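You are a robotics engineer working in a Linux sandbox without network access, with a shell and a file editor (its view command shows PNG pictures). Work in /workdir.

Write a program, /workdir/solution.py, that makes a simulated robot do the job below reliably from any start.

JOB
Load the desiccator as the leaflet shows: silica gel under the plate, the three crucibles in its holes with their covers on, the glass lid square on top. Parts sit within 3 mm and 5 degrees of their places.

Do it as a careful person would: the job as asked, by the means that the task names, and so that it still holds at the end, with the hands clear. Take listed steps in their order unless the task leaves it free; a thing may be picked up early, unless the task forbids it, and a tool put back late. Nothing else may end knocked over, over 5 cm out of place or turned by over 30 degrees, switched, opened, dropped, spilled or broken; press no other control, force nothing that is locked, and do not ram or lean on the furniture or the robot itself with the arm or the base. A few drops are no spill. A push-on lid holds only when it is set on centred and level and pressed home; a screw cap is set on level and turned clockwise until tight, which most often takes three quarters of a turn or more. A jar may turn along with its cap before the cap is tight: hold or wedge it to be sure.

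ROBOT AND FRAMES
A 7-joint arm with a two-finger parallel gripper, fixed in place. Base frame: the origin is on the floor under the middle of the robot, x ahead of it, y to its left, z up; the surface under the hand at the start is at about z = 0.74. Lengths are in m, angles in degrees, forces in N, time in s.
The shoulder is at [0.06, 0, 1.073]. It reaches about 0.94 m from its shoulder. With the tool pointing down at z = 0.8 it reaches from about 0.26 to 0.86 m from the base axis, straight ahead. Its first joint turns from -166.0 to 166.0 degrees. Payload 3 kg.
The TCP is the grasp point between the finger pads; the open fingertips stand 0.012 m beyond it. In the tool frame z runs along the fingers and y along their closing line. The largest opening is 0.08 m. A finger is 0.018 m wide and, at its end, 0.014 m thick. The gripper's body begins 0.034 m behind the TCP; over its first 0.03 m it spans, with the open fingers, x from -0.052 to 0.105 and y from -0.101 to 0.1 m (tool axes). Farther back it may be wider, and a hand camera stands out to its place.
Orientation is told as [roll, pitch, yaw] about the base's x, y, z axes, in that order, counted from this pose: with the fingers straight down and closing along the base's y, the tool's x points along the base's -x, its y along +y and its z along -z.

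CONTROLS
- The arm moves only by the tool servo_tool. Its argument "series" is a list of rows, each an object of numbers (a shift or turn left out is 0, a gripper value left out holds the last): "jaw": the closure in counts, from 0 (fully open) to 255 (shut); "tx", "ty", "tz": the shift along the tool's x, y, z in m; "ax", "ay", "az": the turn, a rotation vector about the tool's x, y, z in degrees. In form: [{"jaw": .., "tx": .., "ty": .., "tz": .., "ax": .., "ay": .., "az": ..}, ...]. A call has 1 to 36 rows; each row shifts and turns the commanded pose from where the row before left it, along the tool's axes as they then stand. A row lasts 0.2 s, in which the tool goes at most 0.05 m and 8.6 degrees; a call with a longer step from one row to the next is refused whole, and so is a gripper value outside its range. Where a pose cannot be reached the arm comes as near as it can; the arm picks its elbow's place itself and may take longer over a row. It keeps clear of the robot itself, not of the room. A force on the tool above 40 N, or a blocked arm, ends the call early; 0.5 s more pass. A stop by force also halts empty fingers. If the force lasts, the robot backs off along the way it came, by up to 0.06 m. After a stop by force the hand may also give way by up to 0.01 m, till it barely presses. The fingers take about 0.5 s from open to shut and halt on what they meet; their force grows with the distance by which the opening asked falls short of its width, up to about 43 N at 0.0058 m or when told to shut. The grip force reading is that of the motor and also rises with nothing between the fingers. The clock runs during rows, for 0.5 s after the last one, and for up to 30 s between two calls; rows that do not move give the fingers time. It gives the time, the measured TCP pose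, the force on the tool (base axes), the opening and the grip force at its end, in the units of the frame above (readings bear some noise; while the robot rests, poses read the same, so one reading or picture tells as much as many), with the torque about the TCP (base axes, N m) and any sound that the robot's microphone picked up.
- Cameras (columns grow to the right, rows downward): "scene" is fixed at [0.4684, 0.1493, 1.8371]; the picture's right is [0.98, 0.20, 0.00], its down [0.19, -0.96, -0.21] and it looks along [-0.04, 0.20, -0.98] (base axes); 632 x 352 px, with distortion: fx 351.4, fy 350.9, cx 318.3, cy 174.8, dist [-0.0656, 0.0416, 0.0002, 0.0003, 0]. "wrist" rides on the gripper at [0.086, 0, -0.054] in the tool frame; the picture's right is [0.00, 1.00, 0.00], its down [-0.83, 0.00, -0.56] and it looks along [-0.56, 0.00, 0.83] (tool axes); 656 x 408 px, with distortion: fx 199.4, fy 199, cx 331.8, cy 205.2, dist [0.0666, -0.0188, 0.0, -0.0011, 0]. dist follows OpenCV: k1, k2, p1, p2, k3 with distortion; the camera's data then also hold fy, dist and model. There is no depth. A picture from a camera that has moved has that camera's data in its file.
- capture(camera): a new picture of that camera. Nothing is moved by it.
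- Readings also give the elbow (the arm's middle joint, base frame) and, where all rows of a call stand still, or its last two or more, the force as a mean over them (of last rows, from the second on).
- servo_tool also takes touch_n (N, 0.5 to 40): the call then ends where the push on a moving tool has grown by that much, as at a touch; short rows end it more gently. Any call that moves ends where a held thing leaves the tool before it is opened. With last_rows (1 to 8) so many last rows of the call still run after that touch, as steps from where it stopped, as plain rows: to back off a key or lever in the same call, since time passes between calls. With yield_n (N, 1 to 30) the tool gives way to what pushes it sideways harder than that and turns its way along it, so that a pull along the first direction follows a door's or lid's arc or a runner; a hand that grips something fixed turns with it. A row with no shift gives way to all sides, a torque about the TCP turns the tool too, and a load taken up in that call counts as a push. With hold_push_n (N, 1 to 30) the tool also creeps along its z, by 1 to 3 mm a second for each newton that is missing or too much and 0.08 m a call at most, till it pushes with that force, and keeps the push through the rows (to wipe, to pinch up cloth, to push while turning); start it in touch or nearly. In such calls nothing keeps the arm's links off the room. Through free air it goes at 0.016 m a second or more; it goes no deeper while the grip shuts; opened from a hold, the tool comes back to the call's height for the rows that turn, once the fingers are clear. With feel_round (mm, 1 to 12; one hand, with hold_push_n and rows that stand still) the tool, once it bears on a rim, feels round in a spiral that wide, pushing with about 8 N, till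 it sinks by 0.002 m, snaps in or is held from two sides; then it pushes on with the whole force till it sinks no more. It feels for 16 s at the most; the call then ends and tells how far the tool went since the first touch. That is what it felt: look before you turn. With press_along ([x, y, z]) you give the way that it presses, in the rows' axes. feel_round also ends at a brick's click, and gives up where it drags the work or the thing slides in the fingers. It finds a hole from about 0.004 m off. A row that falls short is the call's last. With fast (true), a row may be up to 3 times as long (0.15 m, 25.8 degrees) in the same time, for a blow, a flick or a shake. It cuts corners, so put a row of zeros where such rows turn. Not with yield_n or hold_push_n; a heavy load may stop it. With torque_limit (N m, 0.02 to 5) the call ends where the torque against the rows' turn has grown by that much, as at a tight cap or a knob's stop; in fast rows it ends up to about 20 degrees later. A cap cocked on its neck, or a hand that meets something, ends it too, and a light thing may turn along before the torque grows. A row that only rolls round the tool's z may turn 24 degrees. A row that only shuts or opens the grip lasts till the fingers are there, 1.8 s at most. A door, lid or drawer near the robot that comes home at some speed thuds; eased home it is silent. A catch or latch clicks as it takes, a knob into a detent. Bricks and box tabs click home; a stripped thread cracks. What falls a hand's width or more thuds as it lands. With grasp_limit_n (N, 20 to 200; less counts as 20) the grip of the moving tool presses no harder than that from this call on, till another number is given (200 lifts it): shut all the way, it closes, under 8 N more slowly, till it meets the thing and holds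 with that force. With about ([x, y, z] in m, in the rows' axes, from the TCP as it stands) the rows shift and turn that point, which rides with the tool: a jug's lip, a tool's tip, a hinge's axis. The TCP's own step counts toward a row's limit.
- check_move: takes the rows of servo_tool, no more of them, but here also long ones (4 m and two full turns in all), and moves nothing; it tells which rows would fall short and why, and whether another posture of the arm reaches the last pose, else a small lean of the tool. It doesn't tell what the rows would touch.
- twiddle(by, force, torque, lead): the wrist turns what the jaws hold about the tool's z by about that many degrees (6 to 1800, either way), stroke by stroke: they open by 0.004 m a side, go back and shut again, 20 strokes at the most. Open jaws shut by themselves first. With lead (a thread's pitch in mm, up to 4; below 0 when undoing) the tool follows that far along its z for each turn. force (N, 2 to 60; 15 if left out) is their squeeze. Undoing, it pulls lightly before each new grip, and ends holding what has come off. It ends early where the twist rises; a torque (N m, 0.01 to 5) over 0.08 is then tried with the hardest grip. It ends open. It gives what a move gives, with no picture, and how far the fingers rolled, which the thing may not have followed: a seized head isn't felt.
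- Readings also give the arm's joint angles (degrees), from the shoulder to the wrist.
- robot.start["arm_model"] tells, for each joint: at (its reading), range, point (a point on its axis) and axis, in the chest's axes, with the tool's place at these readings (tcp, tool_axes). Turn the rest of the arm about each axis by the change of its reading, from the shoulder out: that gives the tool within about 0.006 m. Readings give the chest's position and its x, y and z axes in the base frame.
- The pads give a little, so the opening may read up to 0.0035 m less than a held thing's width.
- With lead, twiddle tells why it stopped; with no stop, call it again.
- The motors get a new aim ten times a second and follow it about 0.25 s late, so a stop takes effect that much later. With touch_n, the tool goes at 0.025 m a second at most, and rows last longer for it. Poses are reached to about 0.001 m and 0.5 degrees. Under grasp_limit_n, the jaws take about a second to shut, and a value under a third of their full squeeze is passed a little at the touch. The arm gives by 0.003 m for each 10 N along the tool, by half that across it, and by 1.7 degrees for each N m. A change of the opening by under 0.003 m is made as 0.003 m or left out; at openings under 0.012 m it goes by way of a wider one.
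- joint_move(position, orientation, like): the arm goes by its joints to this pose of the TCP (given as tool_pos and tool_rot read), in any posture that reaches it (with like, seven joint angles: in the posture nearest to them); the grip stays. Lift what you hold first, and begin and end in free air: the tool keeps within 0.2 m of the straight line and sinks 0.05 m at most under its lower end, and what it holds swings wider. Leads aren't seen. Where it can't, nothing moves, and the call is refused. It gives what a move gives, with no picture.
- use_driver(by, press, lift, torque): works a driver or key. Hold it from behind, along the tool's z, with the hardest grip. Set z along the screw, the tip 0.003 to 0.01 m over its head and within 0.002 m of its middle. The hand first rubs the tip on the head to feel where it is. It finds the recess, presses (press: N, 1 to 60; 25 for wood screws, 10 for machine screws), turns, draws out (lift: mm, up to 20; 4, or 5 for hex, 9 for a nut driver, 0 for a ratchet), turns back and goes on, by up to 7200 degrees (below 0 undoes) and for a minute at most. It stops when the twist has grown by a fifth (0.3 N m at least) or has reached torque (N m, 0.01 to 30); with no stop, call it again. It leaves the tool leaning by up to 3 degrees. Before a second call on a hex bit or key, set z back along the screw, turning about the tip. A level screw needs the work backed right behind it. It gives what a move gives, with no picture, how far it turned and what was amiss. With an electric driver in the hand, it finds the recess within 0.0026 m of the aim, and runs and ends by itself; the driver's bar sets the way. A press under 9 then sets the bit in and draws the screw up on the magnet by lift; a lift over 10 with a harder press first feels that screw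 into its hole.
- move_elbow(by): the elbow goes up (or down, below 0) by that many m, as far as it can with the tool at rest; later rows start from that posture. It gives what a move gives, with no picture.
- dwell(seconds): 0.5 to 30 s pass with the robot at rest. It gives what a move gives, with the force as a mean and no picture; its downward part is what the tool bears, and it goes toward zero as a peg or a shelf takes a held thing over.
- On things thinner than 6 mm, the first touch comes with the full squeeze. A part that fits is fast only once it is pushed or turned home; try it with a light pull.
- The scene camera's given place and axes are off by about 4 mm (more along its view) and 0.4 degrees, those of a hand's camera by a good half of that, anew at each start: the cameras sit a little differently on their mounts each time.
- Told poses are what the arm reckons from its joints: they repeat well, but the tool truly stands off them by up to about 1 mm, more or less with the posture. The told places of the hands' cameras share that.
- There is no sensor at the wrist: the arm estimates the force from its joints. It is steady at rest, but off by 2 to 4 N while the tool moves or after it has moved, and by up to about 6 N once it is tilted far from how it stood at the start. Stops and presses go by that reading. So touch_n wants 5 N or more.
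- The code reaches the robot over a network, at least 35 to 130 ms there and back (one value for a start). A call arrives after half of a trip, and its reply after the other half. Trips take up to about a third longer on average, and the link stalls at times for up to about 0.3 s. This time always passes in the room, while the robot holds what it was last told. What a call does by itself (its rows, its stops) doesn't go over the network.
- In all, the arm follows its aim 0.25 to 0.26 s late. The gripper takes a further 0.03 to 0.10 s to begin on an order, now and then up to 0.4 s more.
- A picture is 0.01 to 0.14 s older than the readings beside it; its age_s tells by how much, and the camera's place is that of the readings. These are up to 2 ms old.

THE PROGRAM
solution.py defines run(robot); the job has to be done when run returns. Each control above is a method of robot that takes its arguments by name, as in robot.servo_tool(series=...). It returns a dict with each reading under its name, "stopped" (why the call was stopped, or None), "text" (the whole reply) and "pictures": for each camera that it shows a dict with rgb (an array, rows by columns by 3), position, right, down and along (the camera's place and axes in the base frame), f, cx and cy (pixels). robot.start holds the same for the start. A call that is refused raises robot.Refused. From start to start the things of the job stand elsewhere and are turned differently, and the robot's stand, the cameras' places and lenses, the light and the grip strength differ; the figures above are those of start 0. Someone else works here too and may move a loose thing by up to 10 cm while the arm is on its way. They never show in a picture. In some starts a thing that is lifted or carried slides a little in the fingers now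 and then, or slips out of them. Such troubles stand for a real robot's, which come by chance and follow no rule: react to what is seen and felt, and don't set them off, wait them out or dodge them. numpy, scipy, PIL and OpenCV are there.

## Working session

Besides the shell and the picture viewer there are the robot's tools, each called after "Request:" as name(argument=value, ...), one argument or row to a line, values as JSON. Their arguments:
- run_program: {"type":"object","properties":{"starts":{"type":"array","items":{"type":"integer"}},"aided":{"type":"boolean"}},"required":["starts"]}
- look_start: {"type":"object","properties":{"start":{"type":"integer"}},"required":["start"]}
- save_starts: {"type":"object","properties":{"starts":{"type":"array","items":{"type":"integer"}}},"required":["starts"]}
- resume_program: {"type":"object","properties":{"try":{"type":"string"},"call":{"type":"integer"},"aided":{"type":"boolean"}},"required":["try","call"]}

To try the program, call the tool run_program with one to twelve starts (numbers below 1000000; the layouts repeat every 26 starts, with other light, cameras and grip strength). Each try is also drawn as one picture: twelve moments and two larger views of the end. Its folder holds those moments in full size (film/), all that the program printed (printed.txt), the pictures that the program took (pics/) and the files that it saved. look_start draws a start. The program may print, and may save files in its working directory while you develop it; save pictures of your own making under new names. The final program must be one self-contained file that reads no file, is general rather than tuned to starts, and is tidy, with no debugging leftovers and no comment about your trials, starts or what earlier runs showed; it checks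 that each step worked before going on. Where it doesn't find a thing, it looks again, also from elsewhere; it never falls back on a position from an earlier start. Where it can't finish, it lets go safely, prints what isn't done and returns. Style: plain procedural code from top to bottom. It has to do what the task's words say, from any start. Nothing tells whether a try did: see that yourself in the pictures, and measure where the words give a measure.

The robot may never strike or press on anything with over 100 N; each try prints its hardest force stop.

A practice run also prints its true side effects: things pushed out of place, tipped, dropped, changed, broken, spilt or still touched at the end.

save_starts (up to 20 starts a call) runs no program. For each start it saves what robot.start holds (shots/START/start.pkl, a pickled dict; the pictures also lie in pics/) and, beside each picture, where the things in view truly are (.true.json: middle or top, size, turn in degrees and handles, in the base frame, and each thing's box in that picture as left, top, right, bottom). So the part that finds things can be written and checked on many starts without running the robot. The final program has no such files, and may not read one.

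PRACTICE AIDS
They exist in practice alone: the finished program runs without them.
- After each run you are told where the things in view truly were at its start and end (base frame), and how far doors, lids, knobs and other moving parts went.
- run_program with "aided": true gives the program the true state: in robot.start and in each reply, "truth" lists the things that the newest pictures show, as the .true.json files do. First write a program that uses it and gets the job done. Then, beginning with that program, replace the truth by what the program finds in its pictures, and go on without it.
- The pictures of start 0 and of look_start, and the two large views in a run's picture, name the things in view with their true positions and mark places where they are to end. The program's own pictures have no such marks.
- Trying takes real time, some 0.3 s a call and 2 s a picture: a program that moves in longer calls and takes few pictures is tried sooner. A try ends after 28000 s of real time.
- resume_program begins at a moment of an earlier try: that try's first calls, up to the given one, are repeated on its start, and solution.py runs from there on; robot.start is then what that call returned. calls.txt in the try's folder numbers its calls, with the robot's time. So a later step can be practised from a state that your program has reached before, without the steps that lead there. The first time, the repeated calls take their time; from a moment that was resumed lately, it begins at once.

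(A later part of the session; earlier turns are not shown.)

```bash
cd /workdir; sed -n 1,400p dev/e_task.py
```

```text
# ---------------------------------------------------------------- keeping track of the parts

def others_than(*parts):
    return [other for other in state["parts"] if not any(other is part for part in parts)]


def set_pose(part, found):
    part.update(foot=found["foot"], axes=found["axes"])


def contents():
    """The parts that are in or on the bowl."""
    bowl = state["bowl"]
    return [part for part in others_than(bowl, state["held"]) if distance(part, bowl) < BOWL_INSIDE]


def loose_parts(*kinds):
    """The parts of some kinds that are not yet in the bowl."""
    return [part for part in state["parts"] if part["kind"] in kinds and distance(part, state["bowl"]) > BOWL_INSIDE]


def clear_height():
    """A height at which the empty hand passes over everything."""
    tops = [extent(part, UP) for part in others_than(state["held"])]
    return max([TABLE + BOWL_RIM] + tops) + 0.05


def look_from(point, swivel=0.0):
    axes = tool_axes(point, swivel)
    travel(np.asarray(point, float), axes, clear_height(), FULL_OPENING)
    return look()


def look_down_on(part, swivel=0.0):
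    return look_from([*part["foot"][:2], clear_height()], swivel)


def survey(offset):
    """Three pictures from high up, across the table that the fixed camera is aimed at."""
    camera = state["robot"].start["pictures"]["scene"]
    place, along = np.array(camera["position"], float), np.array(camera["along"], float)
    state["middle"] = place + along * (TABLE - place[2]) / along[2]
    aim = bearing(state["middle"]) + offset
    angles = sorted([aim - 30.0, aim, aim + 30.0], reverse=bearing(state["point"]) > aim)
    state["survey"] = [look_from(state["shoulder"] * FLAT + 0.55 * direction(angle) + 1.05 * UP) for angle in angles]


def look_round(place, swivel=0.0):
    """A view of a place from a middling height."""
    outward = direction(bearing(place))
    radius = np.clip((place - state["shoulder"]) @ outward - 0.03, 0.35, 0.76)
    return look_from(state["shoulder"] * FLAT + radius * outward + max(TABLE + 0.19, clear_height()) * UP, swivel)


def seek(kind, place, others, swivel=0.0):
    """Look for a part round a place. Returns it or None."""
    return spot_in(look_round(place, swivel), kind, place, others)


def find(kind, others, near=None):
    """Find a part that is none of the others: round a place first, then anywhere on the table."""
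    for swivel in (0.0, 70.0, -70.0) if near is not None else ():
        found = seek(kind, near, others, swivel)
        if found is not None:
            return found
    for offset, swivel in ((None, 0.0), (15.0, 50.0), (-15.0, -50.0), (45.0, 0.0), (-45.0, 0.0)):
        if offset is not None:
            survey(offset)
        for tilt in (0.0, LYING_TILT) if kind == "crucible" and offset == 15.0 else (0.0,):
            for candidate in search(state["survey"], kind, state["middle"], 0.6, others, tilt):
                found = seek(kind, candidate["foot"], others, swivel)
                if found is not None:
                    return found
    return None


def find_bowl_again():
    """Find the bowl when it is not where it was thought to be. Returns False if it is nowhere to be seen."""
    bowl = state["bowl"]
    found = find("bowl", others_than(bowl, *contents()), bowl["foot"])
    if found is not None:
        follow_bowl(found, look_down_on(found))
    return found is not None


def find_again(part):
    """Find a part that is not where it was thought to be, and the small ones that it may have knocked.
    Returns False if it is nowhere to be seen."""
    near = [other for other in loose_parts(*PORCELAIN) if other is not part and distance(other, part) < 0.12]
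    view = look_round(part["foot"]) if near else None
    lost = [other for other in near if sight([view], other, others_than(other, part), 0.004) is None] + [part]
    while lost:
        found = find(lost[0]["kind"], others_than(*lost), lost[0]["foot"])
        if found is not None:
            set_pose(lost[0], found)
        del lost[0]
    return found is not None


def follow_bowl(found, view):
    """Take a new pose of the bowl; if it has been moved, what is in it has gone along and may have turned."""
    bowl, inside = state["bowl"], contents()
    shift = (found["foot"] - bowl["foot"]) * FLAT
    rest = others_than(bowl, *inside)

    def turned(part, angle):
        spin = turn(np.radians(angle) * UP)
        return new_part(part["kind"], found["foot"] + spin @ (part["foot"] + shift - found["foot"]), spin @ part["axes"])

    def fit(angle):
        trials = [turned(part, angle) for part in inside]
        return sum(match(view, trial, trials + rest) for trial in trials if trial["kind"] != "can")

    angle = max(np.arange(-60, 60, 2.0), key=fit) if np.linalg.norm(shift) > 0.004 else 0.0
    for part in inside:
        set_pose(part, turned(part, angle))
    bowl["foot"] = bowl["foot"] + shift


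def track_bowl(view):
    """Bring the bowl and what is in it up to date. Returns False if the view does not show it."""
    bowl = state["bowl"]
    found = sight([view], bowl, others_than(bowl), 0.008)
    if found is None:
        found = spot_in(view, "bowl", bowl["foot"], others_than(bowl, state["held"], *contents()))
    if found is not None:
        follow_bowl(found, view)
    return found is not None


def calibrate():
    """Measure how the hand's camera sits on its mount, from pictures all round the plate and one of the bowl."""
    parts = [state["plate"], state["bowl"]]
    parts[1]["foot"][2] = TABLE
    views = []
    for swivel, height, back in ((0, 0.17, 0.06), (-90, 0.12, -0.02), (0, 0.085, 0.0), (90, 0.12, 0.02),
                                 (180, 0.11, -0.03)):
        point = parts[0]["foot"] + height * UP
        views.append((look_from(point - back * direction(bearing(point) + swivel), swivel), 0))
    views.append((look_from(parts[1]["foot"] + 0.17 * UP), 1))
    fitted = parts
    for _ in range(2):
        located = [locate([view], fitted[k], (), 0.012, 0.004, 0.7) for view, k in views]
        if any(score < SURE[found["kind"]] for found, score in located):
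            return False
        fitted, misfits = solve_mount([(*views[k], found) for k, (found, _) in enumerate(located)], parts)
    if max(misfits) > 0.4:
        state["mount_error"] = np.zeros(6)
        return False
    for part, found in zip(parts, fitted):
        set_pose(part, levelled(found))
    return True


def take_stock():
    """Find all the parts and calibrate the camera. Returns what is amiss, or None."""
    survey(0.0)
    for kind, count in COUNTS.items():
        for _ in range(count):
            found = find(kind, state["parts"])
            if found is None:
                return f"a {kind} was not found"
            state["parts"].append(found)
            state[kind] = found
        if kind == "bowl":
            if not (calibrate() or any(find_again(state["plate"]) and find_bowl_again() and calibrate()
                                       for _ in range(2))):
                return "the camera could not be calibrated"
    return None


# ---------------------------------------------------------------- planning a move

def place_of(part, target):
    """The part as it is to stand at a target: (support, point in its frame), or (None, point on the table)."""
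    support, point = target
    return new_part(part["kind"], point if support is None else to_base(support, point), levelled(part)["axes"])


def release_place(part, target, lean):
    """Where a part is let go. The hand is wider than the bowl, so the can is let go a little over its floor."""
    place = place_of(part, target)
    if part["kind"] == "can" and target[0] is not None:
        place["foot"][2] = TABLE + BOWL_RIM + 0.0025 + 0.00045 * abs(lean) - 0.034 - GRIPS["can"]["height"]
    return place


def release_swivel(part, target, lean, blocked=()):
    opening = GRIPS[part["kind"]]["release"]
    return best_swivel(release_place(part, target, lean), lean, opening, others_than(part), blocked)


def plan_grip(part, target, blocked):
    """The (swivel, lean) of a grip with which a part can be taken and set at a target, or None."""
    plans = []
    for lean in LEANS:
        into_bowl = target[0] is not None and part["kind"] != "lid"
        if (into_bowl and abs(lean) > 10) or (plans and min(plans)[0] < abs(lean) / 3):
            break
        take = best_swivel(part, lean, GRIPS[part["kind"]]["opening"], others_than(part), blocked)
        give = take and release_swivel(part, target, lean)
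        if give:
            plans.append((take[0] + give[0] + abs(lean) / 3, take[1], lean))
    return min(plans)[1:] if plans else None


def free_spots(part):
    """Bare, flat places among the parts and within easy reach, as targets, the best first."""
    others = others_than(part)
    feet = np.array([other["foot"] for other in state["parts"]])
    hull = cv2.convexHull(np.float32(feet[:, :2]))
    room = footprint(part) + (0.022 if has_fallen(part) else 0.012)
    disc = grid(room, 0.002)
    disc = disc[np.linalg.norm(disc, axis=1) < room]
    spots = []
    for point in feet.mean(0) * FLAT + TABLE * UP + grid(0.45, 0.015):
        spot = new_part(part["kind"], point)
        if (0.42 < np.linalg.norm((point - state["shoulder"])[:2]) < 0.77
                and cv2.pointPolygonTest(hull, tuple(map(float, point[:2])), True) > -0.04
                and min(distance(spot, other) - footprint(other) for other in others) > room + 0.008):
            edges = [sample(view["light"]["edges"], project(view, point + disc)[None])[0]
                     for view in state["survey"] if in_sight(view, point + disc).all()]
            if edges:
                roughness = np.percentile(np.mean([(found ** 2).sum(1) for found in edges], axis=0), 97)
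                if roughness < 0.5:
                    spots.append((roughness + 0.3 * distance(spot, part), point))
    chosen = []
    for _, point in sorted(spots, key=lambda entry: entry[0]):
        if all(np.linalg.norm(point - other) > 0.025 for other in chosen):
            chosen.append(point)
    return [(None, point) for point in chosen]


def plan_stopover(part, target, blocked):
    """For a part that needs a new grip on its way: a place to set it down and the grip to get it there."""
    for spot in free_spots(part)[:40]:
        plan = plan_grip(part, spot, blocked)
        before = dict(part)
        set_pose(part, place_of(part, spot))
        onward = plan and plan_grip(part, target, ())
        set_pose(part, before)
        if onward:
            return spot, plan
    return None, None


def fallen_grips(part):
    """Poses (cost, point, axes, opening) of the hand round a crucible that has fallen over: across its
    mouth, or, where there is no room for that, any way round its middle."""
    others = [other for other in others_than(part) if distance(other, part) < 0.3]
    middle, axis, floor = middle_of(part), part["axes"][:, 2], max(-extent(part, -UP), TABLE)
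    across = np.degrees(np.arctan2(axis[1], axis[0])) - bearing(middle)
    grips = []
    for swivel in np.arange(SWIVEL_RANGE[0] + (across - SWIVEL_RANGE[0]) % 15.0, SWIVEL_RANGE[1], 15.0):
        closing = tool_axes(middle, swivel)[:, 1]
        left, right = extent(part, closing), -extent(part, -closing)
        centre = middle + closing * ((left + right) / 2 - middle @ closing)
        opening, askew = left - right + 0.013, abs(closing @ axis)
        hand = hand_points(opening)
        for lean in RIGHTING_LEANS:
            axes = tool_axes(middle, swivel, lean)
            tips = 0.012 * abs(axes[2, 2]) + 0.009 * abs(axes[2, 0])
            aims = [(3.0, centre), (4.0, centre - 0.007 * axes[:, 2] * FLAT)]
            if askew < 0.05:
                aims.append((0.0, to_base(part, (SOLIDS["crucible"][0][2] - 0.002) * UP)))
            for cost, aim in aims:
                point = aim * FLAT + max(aim[2] + 0.002, floor + tips + 0.0085) * UP
                gap = room_at(point, axes, hand, others)
                if gap > 0.001:
                    cost += 6.0 * askew * (1.0 - askew ** 2) + 0.01 / min(gap, 0.01) + abs(lean) / 40
                    grips.append((cost, point, axes, opening))
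    return grips


def plan_righting(part):
    """For a crucible that has fallen over: the hand's opening and its poses to take the crucible and to set
    it down upright, or else on its side where it is easier to take. Returns None if there are none."""
    options = []
    for cost, point, axes, opening in fallen_grips(part):
        for lean in RIGHTING_LEANS:
            tilt = tilt_of(dict(axes=tool_axes(point, 0.0, lean) @ axes.T @ part["axes"]))
            if tilt < 18.0 or abs(tilt - LYING_TILT) < 25.0:
                rest = tilt / 6 if tilt < 18.0 else 20.0 + abs(tilt - LYING_TILT) / 6
                options.append((cost + abs(lean) / 40 + rest, point, axes, opening, lean))
    others, spots = others_than(part), free_spots(part)[:12]
    for _, point, axes, opening, lean in sorted(options, key=lambda option: option[0]):
        hand, choices = hand_points(opening), []
        for _, spot in spots:
            for swivel in np.arange(SWIVEL_RANGE[0], SWIVEL_RANGE[1] + 1, 30.0):
                goal_axes = tool_axes(spot, swivel, lean)
                change = goal_axes @ axes.T
                place = resting(part["kind"], spot, change @ part["axes"])
                goal = place["foot"] + change @ (point - part["foot"])
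                if room_at(goal + 0.003 * UP, goal_axes, hand, others) > 0.003:
                    room = min(distance(place, other) - footprint(other) for other in others)
                    away = (place["axes"][:, 2] - goal_axes[:, 2]) @ direction(bearing(spot))
                    choices.append((away - 20.0 * room, goal, goal_axes))
        if choices:
            return opening, (point, axes), min(choices, key=lambda choice: choice[0])[1:]
    return None


# ---------------------------------------------------------------- taking up and setting down

def note_hold(pose):
    """Keep the held part's pose in the tool frame."""
    state["hold"] = (state["axes"].T @ (pose["foot"] - state["point"]), state["axes"].T @ pose["axes"])


def holding():
    """Whether the part is still in the fingers; its pose is carried along with the hand."""
    part = state["held"]
    if part is None:
        return False
    offset, axes = state["hold"]
    part.update(foot=state["point"] + state["axes"] @ offset, axes=state["axes"] @ axes)
    least, most = state["hold_widths"]
    if not least < state["width"] < most or state["reply"]["grip_force"] < 5.0:
        state["held"] = None
    return state["held"] is not None


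def watch_hold(view):
    """Allow for a part having slid or swung in the fingers."""
    part = state["held"]
    found, score = held_pose(view, part)
    if score < 0.35:
        return
    middle = SOLIDS[part["kind"]][-1][2] * (1.0 if part["kind"] == "crucible" else 0.5) * UP
    shift = to_base(found, middle) - to_base(part, middle)
    swung = angle_between(found, part) > SWING_SEEN[part["kind"]]
    if np.linalg.norm(shift * FLAT) > 0.0035 or (swung and part["kind"] != "crucible"):
        set_pose(part, found)
    else:
        axes = found["axes"] if swung else part["axes"]
        part.update(foot=to_base(part, middle) - axes @ middle + shift * UP * (abs(shift[2]) > 0.002), axes=axes)
    note_hold(part)


def come_over(part, swivel, lean):
    """Bring the open hand over a part and look at it. Returns its pose, or None if it is not there."""
    point, axes = grip_pose(part, swivel, lean)
    travel(point + 0.05 * UP, axes, clear_height(), GRIPS[part["kind"]]["opening"])
    state["view_over"] = look()
    return sight([state["view_over"]], part, others_than(part), 0.010)


def grasp(part, swivel, lean, blocked):
    """Go down round a part and shut the fingers on it. Returns False if it is not in the hand after that."""
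    grip, others = GRIPS[part["kind"]], others_than(part)
    point, axes = grip_pose(part, swivel, lean)
    if not move(point, axes, step=0.005, touch=7.0) and state["point"][2] > point[2] + 0.0015:
        blocked.append(swivel)
        return False
    view = look()
    found, score = locate([view], part, others, 0.006, 0.0003, 0.3)
    hidden = len(outline(view, part, others)[0]) < 0.5 * len(outline(view, part)[0])
    if not hidden and (score < 0.4 or distance(found, part) > 0.003):
        found = locate([state["view_over"], view], part, others, 0.006, 0.004, 0.3)[0]
        if match(view, found, others) < 0.4 or distance(found, part) > 0.006:
            return False
        set_pose(part, found)
        move(*grip_pose(part, swivel, lean), step=0.002, touch=7.0)
    closing = state["axes"][:, 1]
    middle = to_base(part, grip["height"] * UP)
    note_hold(new_part(part["kind"], part["foot"] + closing * ((state["point"] - middle) @ closing), part["axes"]))
    set_jaws(0.0, grip["force"])
    state.update(held=part, hold_widths=(grip["width"] - 0.004, grip["width"] + 0.004))
    return holding()


def pick_up(part, swivel, lean, blocked):
    """Take a part and lift it. Returns False if it is not in the hand after that."""
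    if grasp(part, swivel, lean, blocked):
        move(within_reach(state["point"] + 0.015 * UP - 0.015 * state["axes"][:, 2], state["axes"]), step=0.015)
    return holding()


def set_upright(crucible, swivel, lean, blocked):
    """Right a crucible that leans in its hole, without lifting it."""
    pivot = to_base(crucible, CRUCIBLE_PIVOT * UP)
    if grasp(crucible, swivel, lean, blocked):
        upright = new_part("crucible", pivot - CRUCIBLE_PIVOT * UP)
        point, axes = hand_pose_for(upright, swivel, lean)
        move(point + 0.0005 * UP, axes, step=0.001)
        move(point - 0.004 * UP, axes, step=0.003, touch=6.0)
        press_home(point)
        holding()
    state["held"] = None
    set_jaws(GRIPS["crucible"]["release"])


def right_fallen(part):
    """One go at standing a fallen crucible up, or at bringing it where that can be done.
    Returns False if there is no way to."""
    plan = plan_righting(part)
    if plan is None:
        return False
```

```bash
cd /workdir; sed -n 400,740p dev/e_task.py
```

```text
        return False
    opening, (point, axes), (goal, goal_axes) = plan
    travel(point + 0.05 * UP, axes, clear_height(), opening)
    found = sight([look()], part, others_than(part), 0.010)
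    if found is None:
        return True
    shift, turned = (middle_of(found) - middle_of(part)) * FLAT, angle_between(found, part)
    set_pose(part, found)
    if np.linalg.norm(shift) > 0.006 or turned > 10.0:
        return True
    move(point + shift, axes, step=0.005, touch=7.0)
    if state["point"][2] < point[2] + 0.005:
        note_hold(part)
        set_jaws(0.0, GRIPS["crucible"]["force"])
        state.update(held=part, hold_widths=(0.018, 0.054))
    if holding() and move(within_reach(state["point"] + 0.01 * UP - 0.03 * axes[:, 2], axes), step=0.015) and holding():
        if travel(goal + 0.02 * UP, goal_axes, CARRY_HEIGHT + 0.045) and holding():
            move(goal - 0.003 * UP, step=0.003, touch=6.0)
    if holding():
        move(state["point"] * FLAT + (goal[2] - 0.003) * UP, step=0.003, touch=6.0)
    holding()
    state["held"] = None
    set_jaws(opening)
    rise(clear_height(), step=0.015)
    return True


def hand_pose_for(place, swivel, lean):
    """The pose of the TCP at which the held part stands upright at a place."""
    offset, part_axes = state["hold"]
    axes = tool_axes(place["foot"], swivel, lean)
    axes = turn_onto(axes @ part_axes[:, 2], UP) @ axes
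    return place["foot"] - axes @ offset, axes


def track_support(view, support):
    """Bring the pose of what a part is to rest on up to date. Returns False if the bowl is not seen."""
    if not track_bowl(view):
        return False
    if support is not state["bowl"]:
        found, score = locate([view], support, others_than(support), 0.003, 0.0003, 0.1)
        if score > SURE[support["kind"]] and distance(found, support) < 0.003:
            set_pose(support, found)
    return True


def press_home(aim):
    """Press the held part lightly into its seat; under that load the arm gives a little outwards."""
    move(aim * FLAT - 0.0007 * direction(bearing(aim)) + (state["point"][2] - 0.003) * UP, step=0.002)


def tip_in(place, point, axes):
    """Bring a crucible into its hole with its foot swung outwards and then right it, so that the foot
    comes down beside the can and not on it. Returns False if it does not go in."""
    outward = (place["foot"] - state["plate"]["foot"]) * FLAT
    pivot = to_base(place, CRUCIBLE_PIVOT * UP)
    for angle in (8.0, 6.0, 3.0):
        swing = turn(np.cross(outward / np.linalg.norm(outward), UP) * np.radians(angle))
        tipped = pivot + swing @ (point - pivot) + 0.001 * UP
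        if reachable(tipped + 0.01 * UP, swing @ axes):
            break
    for goal, goal_axes in ((point + 0.009 * UP, axes), (tipped, swing @ axes)):
        move(goal, goal_axes, step=0.003, touch=6.0)
        if state["point"][2] > goal[2] + 0.004:
            return False
    move(point + 0.0005 * UP, axes, step=0.001)
    return True


def lower(part, target, swivel, lean):
    """Lower the held part to its target. Returns False if something is not as expected on the way."""
    place = release_place(part, target, lean)
    point, axes = hand_pose_for(place, swivel, lean)
    near = max(point[2] + 0.02, TABLE + 0.10)
    if part["kind"] == "plate":
        near = max(near, point[2] - place["foot"][2] + TABLE + BOWL_RIM + 0.006)
    if not move([*point[:2], near], axes, step=0.005, touch=8.0):
        return False
    view = look()
    if not holding():
        return False
    if target[0] is not None:
        found, score = locate([view], state["bowl"], others_than(state["bowl"]), 0.006, 0.0002, 0.1)
        if score < 0.25 or distance(found, state["bowl"]) > 0.003:
            return False
    watch_hold(view)
    point, axes = hand_pose_for(place, swivel, lean)
    if place["foot"][2] > place_of(part, target)["foot"][2] + 0.005:
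        point[2] = place["foot"][2] + GRIPS[part["kind"]]["height"]
        return move(point, axes, step=0.003, touch=6.0)
    if part["kind"] == "crucible" and target[0] is not None and not tip_in(place, point, axes):
        return False
    move(point - 0.003 * UP, axes, step=0.003, touch=6.0)
    if state["point"][2] > point[2] + (0.005 if target[0] is not None else 0.007):
        return False
    if part["kind"] in PORCELAIN and target[0] is not None:
        press_home(point)
    return True


def put_down(part, target, lean):
    """Carry the held part to a target and let it go there. Returns False if it was lost or is still held."""
    blocked = []
    for _ in range(5):
        choice = release_swivel(part, target, lean, blocked)
        if choice is None:
            return False
        aimed = place_of(part, target)
        over = new_part(part["kind"], aimed["foot"] * FLAT + CARRY_HEIGHT * UP)
        point, axes = hand_pose_for(over, choice[1], lean)
        travel(point, axes, point[2])
        view = look()
        if not holding():
            return False
        watch_hold(view)
        if target[0] is not None and not track_support(view, target[0]):
            return False
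        if distance(place_of(part, target), aimed) < 0.005 and lower(part, target, choice[1], lean) and holding():
            state["held"] = None
            set_jaws(GRIPS[part["kind"]]["release"])
            part["foot"][2] = min(part["foot"][2], max(aimed["foot"][2], TABLE + TRAY_FLOOR / 2))
            return True
        if not holding():
            return False
        if distance(place_of(part, target), aimed) < 0.005:
            blocked.append(choice[1])
    return False


def let_go(part, source, lean):
    """Set a part that is still in the hand back on the table, and lift the open hand clear."""
    for spot in [source] + free_spots(part)[:3] if holding() else ():
        if holding() and put_down(part, spot, lean):
            break
    if holding():
        move(state["point"] * FLAT + (TABLE + GRIPS[part["kind"]]["height"] - 0.003) * UP, step=0.004, touch=6.0)
        holding()
    state["held"] = None
    set_jaws(max(state["width"], GRIPS[part["kind"]]["release"]))
    rise(clear_height(), step=0.015)


def is_seated(part, target, strict=False):
    """Look whether a part sits at its target; in doubt, from a second side too."""
    most_gap, most_tilt = (0.0022, 2.5) if strict else (0.0027, 4.0)
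    rise(clear_height(), step=0.015)
    views = []
    for side in (0.0, 80.0):
        swivel = swivel_of(state["point"], state["axes"])
        at_hand = not side and np.linalg.norm((state["point"] - part["foot"])[:2]) < 0.02
        views.append(look() if at_hand else look_down_on(part, side if swivel < 40.0 else 0.0))
        if part["kind"] != "lid":
            track_bowl(views[-1])
        place = place_of(part, target)
        found = sight(views, place, others_than(part), 0.008, 0.0007 if len(views) == 1 else 0.002)
        if found is not None:
            set_pose(part, found)
            gap = np.linalg.norm(middle_of(found) - middle_of(place))
            if gap < (most_gap if side else 0.0018) and tilt_of(found) < (most_tilt if side else 2.5):
                set_pose(part, locate(views, levelled(dict(found, foot=found["foot"] * FLAT + place["foot"] * UP)),
                                      others_than(part), 0.002, 0.0001, 0.1)[0])
                print(f"{part['kind']} seated, {1000 * gap:.1f} mm off")
                return True
    return False


def slide_can(can, target):
    """Slide the can towards its place on the bowl's floor, where the fingers cannot get round it: the
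    open hand is rolled so that one fingertip presses on the can's top. Returns False if there is no room."""
    offset = (place_of(can, target)["foot"] - can["foot"]) * FLAT
    way = offset / np.linalg.norm(offset)
    stroke = way * min(np.linalg.norm(offset) + 0.0003, 0.015)
    top = to_base(can, SOLIDS["can"][0][2] * UP)
    hand = hand_points(FULL_OPENING)
    choices = []
    for side in (-1, 1):
        swivel = swivel_of(top, np.column_stack([way, side * way, UP]))
        for roll in (12.0, 15.0, 18.0, 21.0) if SWIVEL_RANGE[0] <= swivel <= SWIVEL_RANGE[1] else ():
            axes = turn(np.cross(UP, way) * np.radians(roll)) @ tool_axes(top, swivel)
            for behind in np.arange(0.004, 0.0161, 0.002):
                point = top - behind * way - axes @ [0.0, side * (FULL_OPENING / 2 + 0.014), 0.012]
                gap = min(room_at(point + shift, axes, hand, others_than(can)) for shift in (0 * way, stroke, 0.06 * UP))
                if gap > 0.002:
                    choices.append((min(gap, 0.006) - 2e-6 * abs(swivel) + 0.01 * behind, point, axes))
    if not choices:
        return False
    _, point, axes = max(choices, key=lambda choice: choice[0])
    travel(point + 0.06 * UP, axes, clear_height() + 0.02, FULL_OPENING)
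    found, score = locate([look()], state["bowl"], others_than(state["bowl"]), 0.006, 0.0002, 0.1)
    if score > 0.25 and distance(found, state["bowl"]) < 0.003:
        move(point + 0.008 * UP, axes, step=0.005, touch=8.0)
        if state["point"][2] < point[2] + 0.010:
            move(point - 0.006 * UP, axes, step=0.002, touch=8.0)
        if state["point"][2] < point[2] + 0.003:
            move(state["point"] - 0.001 * UP, step=0.001)
            move(state["point"] + stroke - 0.0005 * UP, step=0.003)
            can["foot"] = can["foot"] + stroke
    rise(clear_height() + 0.02, step=0.015)
    return True


def draw_nearer(can):
    """Draw the can in with the tips of the shut fingers, where it stands too far out to be gripped.
    Returns False if they do not reach it either."""
    outward = direction(bearing(can["foot"]))
    top = to_base(can, SOLIDS["can"][0][2] * UP)
    axes = tool_axes(top, 180.0, -48.0)
    tip = axes @ [-0.009, 0.0, 0.012]
    point = within_reach(top - 0.010 * outward - 0.002 * UP - tip, axes)
    hand, stroke = hand_points(0.0), -0.045 * outward
    room = min(room_at(point + shift, axes, hand, others_than(can)) for shift in (0 * stroke, stroke))
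    if (top - point - tip) @ outward > footprint(can) - 0.001 or room < 0.002:
        return False
    travel(point + 0.03 * UP, axes, clear_height(), 0.0)
    found = sight([look()], can, others_than(can), 0.006)
    if found is not None and distance(found, can) < 0.006:
        move(point - 0.003 * UP, axes, step=0.002, touch=6.0)
        move(state["point"] - 0.0015 * UP, step=0.001)
        move(state["point"] + stroke - 0.001 * UP, step=0.004)
        can["foot"] = can["foot"] + stroke
    rise(clear_height(), step=0.015)
    return True


def retrieve(part, target):
    """Find a part after it was missed, slipped or did not seat. Returns False if it is nowhere to be seen."""
    bowl = state["bowl"]
    if distance(part, bowl) < footprint(bowl) + 0.02:
        view = look_down_on(bowl)
        if not track_bowl(view):
            if not find_bowl_again():
                return False
            view = look_down_on(bowl)
        place = place_of(part, target)
        found = sight([view], place if part["kind"] == "can" else part, others_than(part), 0.03)
        if found is None:
            floors = [place["foot"][2], TABLE + (BOWL_LEDGE + PLATE_TOP if part["kind"] in PORCELAIN else BOWL_RIM)]
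            alike = [other for other in others_than(part) if other["kind"] == part["kind"]]
            found = spot_in(view, part["kind"], bowl["foot"], alike, 0.05, floors)
        if found is not None and distance(found, bowl) < footprint(bowl):
            set_pose(part, found)
            return True
    return find_again(part)


def carry(part, target, blocked):
    """One go at taking a part to its target, or part of the way. Returns False if there is no way to."""
    stop, plan = target, plan_grip(part, target, blocked)
    if plan is None:
        stop, plan = plan_stopover(part, target, blocked)
    if plan is None:
        return part["kind"] == "can" and draw_nearer(part)
    found = come_over(part, *plan)
    if found is None:
        return True
    as_planned = distance(found, part) < 0.006 and angle_between(found, part) < 3.0
    set_pose(part, found)
    source = (None, part["foot"].copy())
    offset = part["foot"] - place_of(part, target)["foot"]
    if as_planned and part["kind"] == "crucible" and np.linalg.norm(offset) < 0.008:
        set_upright(part, *plan, blocked)
    elif as_planned and not (pick_up(part, *plan, blocked) and put_down(part, stop, plan[1])):
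        still_held = holding()
        let_go(part, source, plan[1])
        return not still_held or find_bowl_again()
    return True


def load(part, target):
    """Bring a part to its target, again if need be, at first aiming well within the tolerance.
    Returns whether it sits there."""
    blocked, misses = [], 0
    for _ in range(12):
        if part["kind"] == "can" and distance(part, state["bowl"]) < BOWL_INSIDE:
            going = slide_can(part, target)
        elif has_fallen(part):
            going = right_fallen(part)
        else:
            going = carry(part, target, blocked)
        if distance(part, place_of(part, target)) < 0.004:
            if is_seated(part, target, strict=going and misses < 3):
                return True
            misses += 1
        if not going or not retrieve(part, target):
            return False
        if distance(part, place_of(part, target)) < 0.0018 and is_seated(part, target, strict=True):
            return True
    return False


# ---------------------------------------------------------------- the job

def load_any(kind, target):
    """Bring one of the loose parts of a kind to a target: first those that the arm has to stretch for, as
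    they need most room in the bowl, then the nearest. Returns the part, or None."""
    def rank(part):
        return reachable(*grip_pose(levelled(part), 0.0, 0.0)), distance(part, state["bowl"])

    for part in 2 * sorted(loose_parts(kind), key=rank):
        if load(part, target):
            return part
        if distance(part, state["bowl"]) < footprint(state["bowl"]):
            break
    return None


def load_all():
    """Load the parts in the leaflet's order. Returns what is amiss, or None."""
    bowl, plate = state["bowl"], state["plate"]
    if not load(state["can"], (bowl, BOWL_FLOOR * UP)):
        return "the silica gel is not in its place"
    if not load(plate, (bowl, BOWL_LEDGE * UP)):
        return "the plate is not on its ledge"
    seats, covers = [], []
    for hole in sorted(hole_places(), key=lambda hole: -np.linalg.norm(to_base(plate, hole) - state["shoulder"])):
        crucible = load_any("crucible", (plate, hole - CRUCIBLE_SINK * UP))
        if crucible is None:
            return "a crucible is not in its hole"
        seats.append((crucible, (SOLIDS["crucible"][0][2] - COVER_SINK) * UP))
    for seat in seats:
        covers.append(load_any("cover", seat))
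        if covers[-1] is None:
            return "a cover is not on its crucible"
    for cover, seat in zip(covers[:-1], seats):
        if not is_seated(cover, seat) and not (retrieve(cover, seat) and load(cover, seat)):
            return "a cover is not on its crucible"
    if not load(state["lid"], (bowl, BOWL_RIM * UP)):
        return "the lid is not on the bowl"
    return None


def run(robot):
    shoulder = np.add(robot.start["chest position"], robot.start["arm_model"]["point"][1])
    state.update(robot=robot, shoulder=shoulder, mount_error=np.zeros(6), mounts=[], parts=[], held=None)
    take_reading(robot.start)
    amiss = take_stock() or load_all()
    rise(clear_height())
    park = state["shoulder"] * FLAT + 0.5 * direction(bearing(state["point"])) + 1.05 * UP
    move(park, tool_axes(park))
    print("The desiccator is loaded." if amiss is None else f"Not done: {amiss}, nor are the steps after that.")
```

```bash
cd /workdir; cat dev/z_dev.py dev/y_chaos.py dev/lib.py dev/t_lie2.py dev/last.sh dev/ch.sh dev/v2.py lg.sh res.sh dev/w_resume.py
```

```text
# ---- development tail
import pickle as _pk, time as _tm, traceback as _tb
_LOG=open('log.txt','w'); _REC=[]; _D=[0]; _T=[[]]
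_print=print
def _fmt(x):
    if isinstance(x,dict) and 'foot' in x:
        t=[q for q in _T[0] if q['name'].split()[-1]==x['kind']]; e=''
        if t:
            c=to_base(x,UP*t[0]['size'][2]/2); q=min(t,key=lambda q:np.linalg.norm(c-q['centre'])); e=' err%s t%d'%(np.round((c-q['centre'])*1000).astype(int).tolist(),q['tilt'])
        return '<%s %s %.0f%s>'%(x['kind'],np.round(x['foot']*1000,1).tolist(),tilt_of(x),e)
    if isinstance(x,dict): return 'V'
    if isinstance(x,np.ndarray): return str(np.round(x,4).tolist()) if x.ndim==1 else 'M'
    if isinstance(x,(list,tuple)): return '('+' '.join(map(_fmt,x))+')' if len(x)<4 and (not x or not isinstance(x[0],dict) or isinstance(x,tuple)) else '[%d]'%len(x)
    if isinstance(x,(float,np.floating)): return '%.4g'%x
    return str(x)
def _log(*a): _LOG.write(' '*_D[0]+' '.join(map(str,a))+'\n'); _LOG.flush()
def print(*a): _log('##',*a)
def _wrap(name,enter):
    f=globals()[name]
    def g(*a,**k):
        if enter: _log('>',name,*map(_fmt,a)); _D[0]+=1
        try: r=f(*a,**k)
        finally:
            if enter: _D[0]-=1
        if enter: _log('<',name,_fmt(r),'t=%.0f'%state['reply']['t'])
        elif name=='move':
            if not r or np.linalg.norm(state['point']-a[0])>0.003: _log('move',_fmt(np.array(a[0])),'at',_fmt(state['point']),str(state['reply']['stopped'])[:60],state['reply']['force'],state['width'])
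        elif name=='watch_hold': _log(name,_fmt(state['held']),_fmt(state['hold'][0]),state['width'],state['reply']['grip_force'])
        elif name=='press_home': _log(name,_fmt(a[0]),_fmt(state['point']),state['reply']['force'])
        elif name=='solve_mount': _log(name,np.round(r[1],2),_fmt(state['mount_error']))
        else: _log(name,_fmt(r))
        return r
    globals()[name]=g
for _n in 'seek find find_again calibrate come_over pick_up put_down lower let_go is_seated retrieve load plan_stopover slide_can set_upright right_fallen draw_nearer find_bowl_again'.split(): _wrap(_n,True)
for _n in 'move locate held_pose watch_hold plan_grip solve_mount press_home'.split(): _wrap(_n,False)
class _R:
    def __init__(s,r): s.r=r; s.start=r.start; s.Refused=r.Refused; s.n=0
    def __getattr__(s,n):
        def g(**k):
            r=getattr(s.r,n)(**k); s.n+=1
            if n=='capture':
                _T[0]=r.get('truth',[]); _log('pic',len(_REC),'call',s.n)
                _REC.append(dict(tag=str(len(_REC)),pic=r['pictures'][k['camera']],r={a:b for a,b in state['reply'].items() if a!='pictures'},truth=_T[0],cal=state['mount_error'],parts=_pk.loads(_pk.dumps(state['parts']))))
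            else:
                for l in r['text'].split('\n'):
                    if 'sound' in l or 'hear' in l or 'thud' in l: _log('SOUND',l[:100])
            return r
        return g
def _end(robot):
    T={}
    for o in _REC[-8:]+[dict(truth=robot.capture(camera='scene').get('truth',[]))] if _T[0] else ():
        for x in o['truth']:
            if x['name'].split()[-1] in COUNTS:
                for k in [k for k,y in T.items() if y['name']==x['name'] and (COUNTS[x['name'].split()[-1]]==1 or np.linalg.norm(np.subtract(y['centre'],x['centre']))<0.02)]: del T[k]
                T[id(x)]=x
    b=[x for x in T.values() if x['name'].endswith('bowl')]
    if b: _print(' '.join('%s %.1f/%d'%(x['name'].split()[-1][:3],1000*np.linalg.norm(np.subtract(x['centre'],b[0]['centre'])[:2]),x['tilt']) for x in sorted(T.values(),key=lambda x:x['name']) if x is not b[0]))
_run=run
def run(robot):
    t=_tm.process_time()
    try: _run(_R(robot))
    except Exception: _log(_tb.format_exc()); _print(_tb.format_exc())
    finally:
        for o in _REC: o['pic']=dict(o['pic'],rgb=cv2.imencode('.webp',o['pic']['rgb'],[cv2.IMWRITE_WEBP_QUALITY,101])[1])
        _pk.dump(_REC,open('views.pkl','wb'))
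    _end(robot)
    L=open('log.txt').read().split('\n')
    _print('cpu %.0f'%(_tm.process_time()-t),'pics',len(_REC),' '.join('%s:%d'%(k,sum('> '+k in l for l in L)) for k in ('pick_up','set_upright','slide_can','find_again','find_bowl','let_go','right_fallen','draw_nearer') if '> '+k in ''.join(L)),[l.strip()[3:] for l in L if l.strip().startswith('##')][-1:])

# ---- practice only: drop each carried part of the listed kinds once, on its way
import os as _os
_KINDS=KINDS
_dropped=set(); _R0=_R; _rng=np.random.default_rng()
class _R(_R0):
    def servo_tool(s,**k):
        p=state.get('held'); rows=k['series']
        if p is not None and p['kind'] in _KINDS and id(p) not in _dropped and state['point'][2]>0.88 and sum(np.hypot(r.get('tx',0),r.get('ty',0)) for r in rows)>0.1:
            _dropped.add(id(p)); n=int(_rng.integers(0,len(rows)-1)); rows=rows[:n+2]; rows[n]['jaw']=jaw_counts(GRIPS[p['kind']]['release']+0.006)
            _log('CHAOS',p['kind'],n,len(k['series'])); r=dict(_R0.__getattr__(s,'servo_tool')(series=rows)); r['stopped']='chaos: the held thing left'; return r
        return _R0.__getattr__(s,'servo_tool')(**k)
import pickle,glob,sys,time,os
for f in ('a_head','b_motion','c_vision','d_find'):
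    if os.path.exists(f'/workdir/dev/{f}.py'): exec(open(f'/workdir/dev/{f}.py').read())
state['shoulder']=np.array([0.06,0,1.073]); state['mount_error']=np.zeros(6)
def tk(x): return x['name'].split()[-1]
def tpart(x):
    return dict(new_part(tk(x),np.array(x['centre'])-UP*x['size'][2]/2,turn(UP*np.radians(x['yaw']+90))),tilt=x['tilt'])
def tparts(o): return [tpart(x) for x in o['truth'] if tk(x) in PROFILES]
def load(run):
    D=pickle.load(open(run+'/views.pkl','rb')); D=[o for o in D if 'r' in o and o['pic']['rgb'].shape[1]==656]
    M=[]
    for o in D:
        take_reading(o['r']); p=o['pic']; A=np.array([p['right'],p['down'],p['along']]).T
        M.append((A.T@(state['point']-p['position']),A.T@state['axes'])); o['A']=A
    m0=np.median([m[0] for m in M],0); m1=np.median([m[1] for m in M],0)
    for o in D: o['point']=o['pic']['position']+o['A']@m0; o['axes']=Rotation.from_matrix(o['A']@m1).as_matrix()
    return D
def vw(o): return make_view(o['pic'],o['point'],o['axes'],o['r']['grip_width'])
def draw(o,v,parts,others=(),s=3,box=None):
    im=cv2.resize(o['pic']['rgb'][...,::-1],None,fx=s,fy=s,interpolation=cv2.INTER_CUBIC).copy()
    fr=cv2.resize(v['free'],None,fx=s,fy=s,interpolation=0); im[cv2.morphologyEx(fr,cv2.MORPH_GRADIENT,np.ones((2,2)))>0]=(255,0,0)
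    for p in parts:
        _,px,n,sg=outline(v,p,others)
        for q,g in zip(px,sg): cv2.circle(im,tuple(np.round((q+0.5)*s-0.5).astype(int).tolist()),1,{-1:(0,0,255),0:(0,200,255),1:(0,255,0)}[int(g)],-1)
    if box:
        c=project(v,to_base(parts[0],UP*SOLIDS[parts[0]['kind']][-1][2]/2))*s; h=box//2
        im=np.pad(im,((h,h),(h,h),(0,0))); c=np.clip(c,0,[656*s-1,408*s-1]).astype(int); im=im[c[1]:c[1]+box,c[0]:c[0]+box].copy()
    return im
def sheet(ims,n,f='view/a.png'):
    ims=list(ims)
    while len(ims)%n: ims.append(ims[0]*0)
    cv2.imwrite(f,np.vstack([np.hstack(ims[k:k+n]) for k in range(0,len(ims),n)]))
_load0=load
def load(run):
    D=pickle.load(open(run+'/views.pkl','rb'))
    if 'cal' not in D[-1]: return _load0(run)
    M=[]
    for o in D:
        p=o['pic']; p['rgb']=cv2.imdecode(p['rgb'],1); take_reading(o['r']); A=np.array([p['right'],p['down'],p['along']]).T
        M.append((A.T@(state['point']-p['position']),A.T@state['axes'])); o['A']=A
    m0=np.median([m[0] for m in M],0); m1=np.median([m[1] for m in M],0)
    for o in D: o['point']=o['pic']['position']+o['A']@m0; o['axes']=Rotation.from_matrix(o['A']@m1).as_matrix()
    return D
def parts_of(k): return [p for p in state["parts"] if p["kind"]==k]
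exec(open('/workdir/dev/lib.py').read()); rload=load; exec(open('/workdir/dev/e_task.py').read()); load=rload
D=load('/workdir/runs/023_start23'); o=D[52]; state['mount_error']=o['cal']; v=vw(o)
state['parts']=o['parts']; c=[p for p in parts_of('crucible') if p['foot'][2]>0.83][0]; oth=others_than(c)
L=[p for p in tparts(o) if p['tilt']>40][0]; ims=[]
for q in search([v],'crucible',c['foot'],0.15,oth,True):
    f,s=locate([v],locate([v],q,oth,0.004,0.003,2.0)[0],oth,0.002,0.003,2.0)
    print(np.round((middle_of(q)-middle_of(L))*1000),tilt_of(q),match(v,q),match(v,q,oth),s,mistaken(v,f)); ims.append(draw(o,v,[f],oth,s=5,box=400))
sheet(ims,3)
m=middle_of(L)*FLAT+(TABLE+0.003)*UP; sh=grid(0.01,0.0025); shf=grid(0.01,0.001)
for h in range(0,360,15):
    p=resting('crucible',m,turn(np.radians(LYING_TILT)*direction(h)))
    a=shifted_matches([v],p,sh); b=shifted_matches([v],p,shf,oth)
    if b.max()>0.33: print(h,'%.2f %.2f'%(a.max(),b.max()),shf[b.argmax()],np.round(locate([v],locate([v],p,oth,0.01,0.003,2.0)[0],oth,0.002,0.003,2.0)[1],2))
#!/bin/bash
cd /workdir; r=${2:-$(ls runs | tail -1)}; echo $r; grep -v "^ *locate" runs/$r/log.txt | sed -E 's/^ *(> [a-z_]+) .*\) ?(.*)$/\1 \2/; s/^ +//; s/, /,/g; s/crucible/c/g; s/stopped in row [0-9]+: the//' | grep -E "CHAOS|right_f|draw_n|move.*(force|left|block|short)|< find |SOUND|seated,|Error|< load" | cut -c1-130 | head -${1:-30}
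#!/bin/bash
for r in "$@"; do echo "== $r"; grep -E "CHAOS|< retrieve|< find |[<>] right_fallen|< load False|Error|seated,|set_upright <" /workdir/runs/$r/log.txt | awk '/CHAOS/{on=1} on{print} /seated,/{on=0}' | sed -E 's/^ +//; s/, /,/g; s/crucible/c/; s/\.[0-9]([],])/\1/g; s/ t=[0-9]+//; s/retrieve True/r/; s/right_fallen/rf/' | tr '\n' ' ' | sed 's/CHAOS/\nCHAOS/g' | cut -c1-600; echo; done
import sys; exec(open('/workdir/dev/lib.py').read())
run=sys.argv[1]; idx=list(map(int,sys.argv[2].split(','))); s=int(sys.argv[3]) if len(sys.argv)>3 else 1; n=int(sys.argv[4]) if len(sys.argv)>4 else 2
box=list(map(int,sys.argv[5].split(','))) if len(sys.argv)>5 else None
D=load('/workdir/runs/'+run); ims=[]
for k in idx:
    im=D[k]['pic']['rgb'][...,::-1]
    if box: im=im[box[1]:box[3],box[0]:box[2]]
    im=cv2.resize(im,None,fx=s,fy=s,interpolation=cv2.INTER_CUBIC).copy(); cv2.putText(im,str(k),(5,20),0,0.7,(0,0,255),2); ims.append(im)
sheet(ims,n)
#!/bin/bash
# lg.sh run pattern n
f=/workdir/runs/$1/log.txt; awk -v p="$2" '$0~p{on=1} on' $f | sed -E 's/^ *(> [a-z_]+) .*\) ?(.*)$/\1 \2/; s/^ +//; s/, /,/g' | head -${3:-60} | cut -c1-130
#!/bin/bash
cd /workdir; ./build.sh dev >/dev/null; sed "s/RUN/$1/" dev/w_resume.py >> solution.py; tail -1 runs/$1/calls.txt

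# ---- practice only: go on from the end of an earlier try
def take_stock():
    D=_pk.load(open('/workdir/runs/RUN/views.pkl','rb')); state.update(mount_error=D[-1]['cal'],parts=D[-1]['parts'])
    for p in state['parts']: state[p['kind']]=p
    state['robot'].start['pictures']['scene']=state['robot'].r.capture(camera='scene')['pictures']['scene']; survey(0.0)
    for p in loose_parts('can','crucible'):
        if p['foot'][2]>0.76 or p['kind']=='can': find_again(p)
_l0,_la0=load,load_any
def load(p,t): return distance(p,place_of(p,t))<0.004 and p['kind'] in('can','plate') or _l0(p,t)
def load_any(kind,t):
    for p in state['parts']:
        if p['kind']==kind and np.linalg.norm(p['foot']-place_of(p,t)['foot'])<0.004: return p
    return _la0(kind,t) if kind!='cover' else None
```

```bash
cd /workdir; dev/last.sh 45 030_start2; dev/last.sh 45 030_start7
```

```text
030_start2
< find <plate [243.4,629.3,743.1] 0 err[-1,0,-1] t0> t=11
< find <bowl [547.7,521.3,739.4] 0 err[-1,0,-1] t0> t=16
< find <lid [406.5,734.2,744.4] 0 err[-1,0,0] t0> t=52
< find <can [852.6,118.0,742.0] 0 err[-1,0,2] t0> t=59
< find <c [693.1,369.1,743.7] 0 err[-1,0,0] t0> t=62
< find <c [745.9,320.2,744.1] 0 err[-1,0,0] t0> t=65
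< find <c [848.9,667.8,754.7] 76 err[141,285,-4] t0> t=68
< find <cover [742.8,208.1,745.2] 0 err[-1,0,1] t0> t=74
< find <cover [620.7,218.5,743.3] 0 err[0,1,1] t7> t=76
< find <cover [688.3,258.1,745.4] 0 err[-2,0,1] t0> t=79
## can seated,0.6 mm off
< load True t=105
move [0.5487,0.522,0.8266] at [0.5479,0.5218,0.8294]  force on the tool changed by as much  [0.6,-0.6,-1.6] 0.0137
## plate seated,1.4 mm off
< load True t=128
> right_fallen <c [848.9,667.8,754.7] 76 err[141,285,-4] t0>
< right_fallen False t=128
< load False t=128
CHAOS c 6 8
move [0.5828,0.5393,0.8972] at [0.583,0.5407,0.8973] chaos: the held thing left [-0.7,0.3,-1.2] 0.0533
move [0.5826,0.539,0.8126] at [0.5816,0.5391,0.8177]  force on the tool changed by as much a [-1.5,-2.4,0.2] 0.0385
## c seated,1.2 mm off
< load True t=179
> right_fallen <c [848.9,667.8,754.7] 76 err[252,114,-34] t1>
< right_fallen False t=179
< load False t=179
CHAOS c 7 12
move [0.5152,0.5437,0.897] at [0.5566,0.5027,0.8968] chaos: the held thing left [-0.3,-0.4,-1.1] 0.0526
> right_fallen <c [585.7,476.0,802.3] 76 err[-1,1,0] t77>
move [0.5392,0.3099,0.7607] at [0.5399,0.3095,0.7618]  force on the tool changed by as much a [-1.8,-3.4,1.9] 0.0331
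< right_fallen True t=225
< find <c [535.5,317.5,742.3] 0 err[-2,0,2] t0> t=229
move [0.5166,0.5438,0.8148] at [0.518,0.5434,0.8192]  force on the tool changed by as much a [0.3,-0.3,-0.2] 0.0389
move [0.5174,0.544,0.8132] at [0.5175,0.5447,0.817]  force on the tool changed by as much a [0.3,-2.6,-1.0] 0.0389
## c seated,1.8 mm off
< load True t=290
> right_fallen <c [848.9,667.8,754.7] 76 err[250,114,-34] t1>
< right_fallen False t=290
< load False t=290
> right_fallen <c [848.9,667.8,754.7] 76 err[250,114,-34] t1>
< right_fallen False t=290
< load False t=290
030_start7
< find <plate [341.5,552.4,742.4] 0 err[4,2,-2] t0> t=11
< find <bowl [623.5,458.3,739.2] 0 err[3,0,-1] t0> t=15
< find <lid [481.1,680.9,744.3] 0 err[0,0,0] t0> t=54
< find <can [882.3,62.1,741.5] 0 err[-1,0,1] t0> t=60
< find <c [776.5,294.3,743.7] 0 err[1,0,0] t0> t=64
< find <c [827.6,243.9,743.7] 0 err[1,1,0] t0> t=66
< find <c [725.6,345.3,743.7] 0 err[1,0,0] t0> t=69
< find <cover [768.7,183.2,744.6] 0 err[0,1,1] t0> t=72
< find <cover [716.4,234.7,745.1] 0 err[-1,0,1] t0> t=75
< find <cover [559.0,301.0,741.5] 0 err[-1,0,1] t0> t=78
move [0.5458,0.4535,0.7929] at [0.5449,0.4543,0.799]  force on the tool changed by as much a [-0.7,-0.2,1.9] 0.0798
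## can seated,1.3 mm off
< load True t=131
move [0.6195,0.4584,0.8267] at [0.6191,0.4586,0.8296]  force on the tool changed by as much  [0.1,-0.4,-2.3] 0.0138
## plate seated,1.2 mm off
< load True t=155
CHAOS c 0 11
SOUND heard: thud
move [0.6499,0.4839,0.8978] at [0.7919,0.2907,0.8984] chaos: the held thing left [0.7,0.3,0.3] 0.0531
< find <c [825.4,243.6,743.2] 0 err[0,1,-1] t0> t=180
move [0.6496,0.4834,0.8122] at [0.6501,0.4834,0.8156]  force on the tool changed by as much a [-0.5,-0.3,0.1] 0.0382
## c seated,0.8 mm off
< load True t=212
< find <c [755.5,339.9,743.6] 0 err[1,1,0] t0> t=232
CHAOS c 14 17
move [0.5821,0.4731,0.8973] at [0.5818,0.4721,0.8978] chaos: the held thing left [0.2,-1.1,0.5] 0.0526
> right_fallen <c [602.0,458.1,804.3] 77 err[1,0,2] t77>
< right_fallen True t=268
> right_fallen <c [601.7,457.7,803.3] 77 err[0,0,1] t77>
move [0.506,0.371,0.7589] at [0.5067,0.3713,0.7627]  force on the tool changed by as much a [-0.6,-0.1,0.5] 0.0339
move [0.5067,0.3713,0.7589] at [0.5069,0.3715,0.7627]  force on the tool changed by as much a [-0.4,0.3,0.3] 0.0339
< right_fallen True t=302
< find <c [489.1,363.9,752.0] 78 err[0,0,1] t77> t=305
> right_fallen <c [489.1,363.9,752.0] 78 err[0,0,1] t77>
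move [0.4548,0.3321,0.7594] at [0.4553,0.3322,0.7638]  force on the tool changed by as much a [-0.7,0.3,0.8] 0.0387
move [0.4553,0.3322,0.7594] at [0.4554,0.3322,0.7638]  force on the tool changed by as much a [-0.9,-0.4,1.2] 0.0387
< right_fallen True t=337
< find <c [477.4,363.8,751.9] 77 err[0,0,1] t77> t=339
> right_fallen <c [477.4,363.8,751.9] 77 err[0,0,1] t77>
move [0.446,0.3632,0.7764] at [0.4458,0.3638,0.7793]  force on the tool changed by as much a [0.0,0.8,-0.2] 0.0386
move [0.4458,0.3638,0.7764] at [0.4459,0.3638,0.7792]  force on the tool changed by as much a [-0.1,0.5,0.2] 0.0386
< right_fallen True t=366
< find <c [448.5,361.4,742.1] 0 err[-2,-1,2] t0> t=370
move [0.5865,0.472,0.8167] at [0.5856,0.4726,0.8189]  force on the tool changed by as much a [-0.7,0.1,1.3] 0.0384
move [0.5837,0.4731,0.813] at [0.5844,0.4727,0.8183]  force on the tool changed by as much a [-0.5,-0.6,0.2] 0.0384
```

```bash
cd /workdir; dev/last.sh 100 030_start7 | tail -n +46; ./lg.sh 030_start2 '< find <crucible .745.9' 30
```

```text
move [0.5837,0.4731,0.813] at [0.5844,0.4727,0.8183]  force on the tool changed by as much a [-0.5,-0.6,0.2] 0.0384
move [0.5838,0.4739,0.8124] at [0.584,0.474,0.8169]  force on the tool changed by as much a [0.2,-0.5,1.9] 0.0382
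move [0.5843,0.4747,0.8134] at [0.5839,0.4751,0.8177]  force on the tool changed by as much a [-0.7,0.3,1.2] 0.0387
move [0.584,0.476,0.8126] at [0.5841,0.4758,0.8167]  force on the tool changed by as much a [0.2,0.2,0.9] 0.0386
move [0.5845,0.4761,0.8123] at [0.5848,0.4756,0.8167]  force on the tool changed by as much a [0.3,-0.9,1.3] 0.0386
move [0.5845,0.4761,0.8128] at [0.584,0.476,0.8173]  force on the tool changed by as much a [-0.4,0.2,1.5] 0.0386
< load False t=537
< find <crucible [745.9,320.2,744.1] 0 err[-1,0,0] t0> t=65
> find crucible [6]
> seek crucible [0.816,0.5534,0.743] [6] 0
pic 15 call 40
locate (<crucible [702.5,708.5,743.1] 0 err[9,340,-1] t0> 0.2895)
locate (<crucible [701.6,709.0,743.3] 2 err[8,339,-1] t0> 0.2918)
locate (<crucible [849.7,668.7,754.0] 76 err[142,286,-5] t0> 0.6433)
locate (<crucible [848.9,667.8,754.7] 76 err[141,285,-4] t0> 0.6309)
locate (<cover [851.2,673.2,725.4] 0 err[161,415,-19] t0> 0.4672)
< seek <crucible [848.9,667.8,754.7] 76 err[141,285,-4] t0> t=68
< find <crucible [848.9,667.8,754.7] 76 err[141,285,-4] t0> t=68
> find cover [7]
> seek cover [0.7435,0.2084,0.743] [7] 0
pic 16 call 42
locate (<cover [742.8,208.1,745.2] 0 err[-1,0,1] t0> 0.7269)
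locate (<cover [743.2,208.2,744.7] 1 err[-1,0,1] t0> 0.7279)
locate (<crucible [728.3,203.5,744.3] 0 err[-72,-67,0] t0> 0.2466)
< seek <cover [742.8,208.1,745.2] 0 err[-1,0,1] t0> t=74
< find <cover [742.8,208.1,745.2] 0 err[-1,0,1] t0> t=74
> find cover [8]
> seek cover [0.6885,0.2584,0.743] [8] 0
pic 17 call 44
locate (<cover [620.7,218.5,743.3] 0 err[0,1,1] t7> 0.8647)
locate (<crucible [615.5,212.5,744.6] 0 err[-132,-107,1] t0> 0.0456)
< seek <cover [620.7,218.5,743.3] 0 err[0,1,1] t7> t=76
< find <cover [620.7,218.5,743.3] 0 err[0,1,1] t7> t=76
> find cover [9]
> seek cover [0.6885,0.2584,0.743] [9] 0
pic 18 call 46
locate (<cover [688.3,258.1,745.4] 0 err[-2,0,1] t0> 0.7272)
```

```bash
cd /workdir; python3 dev/v2.py 030_start2 15,1 1 2
```

```text
(no output)
```

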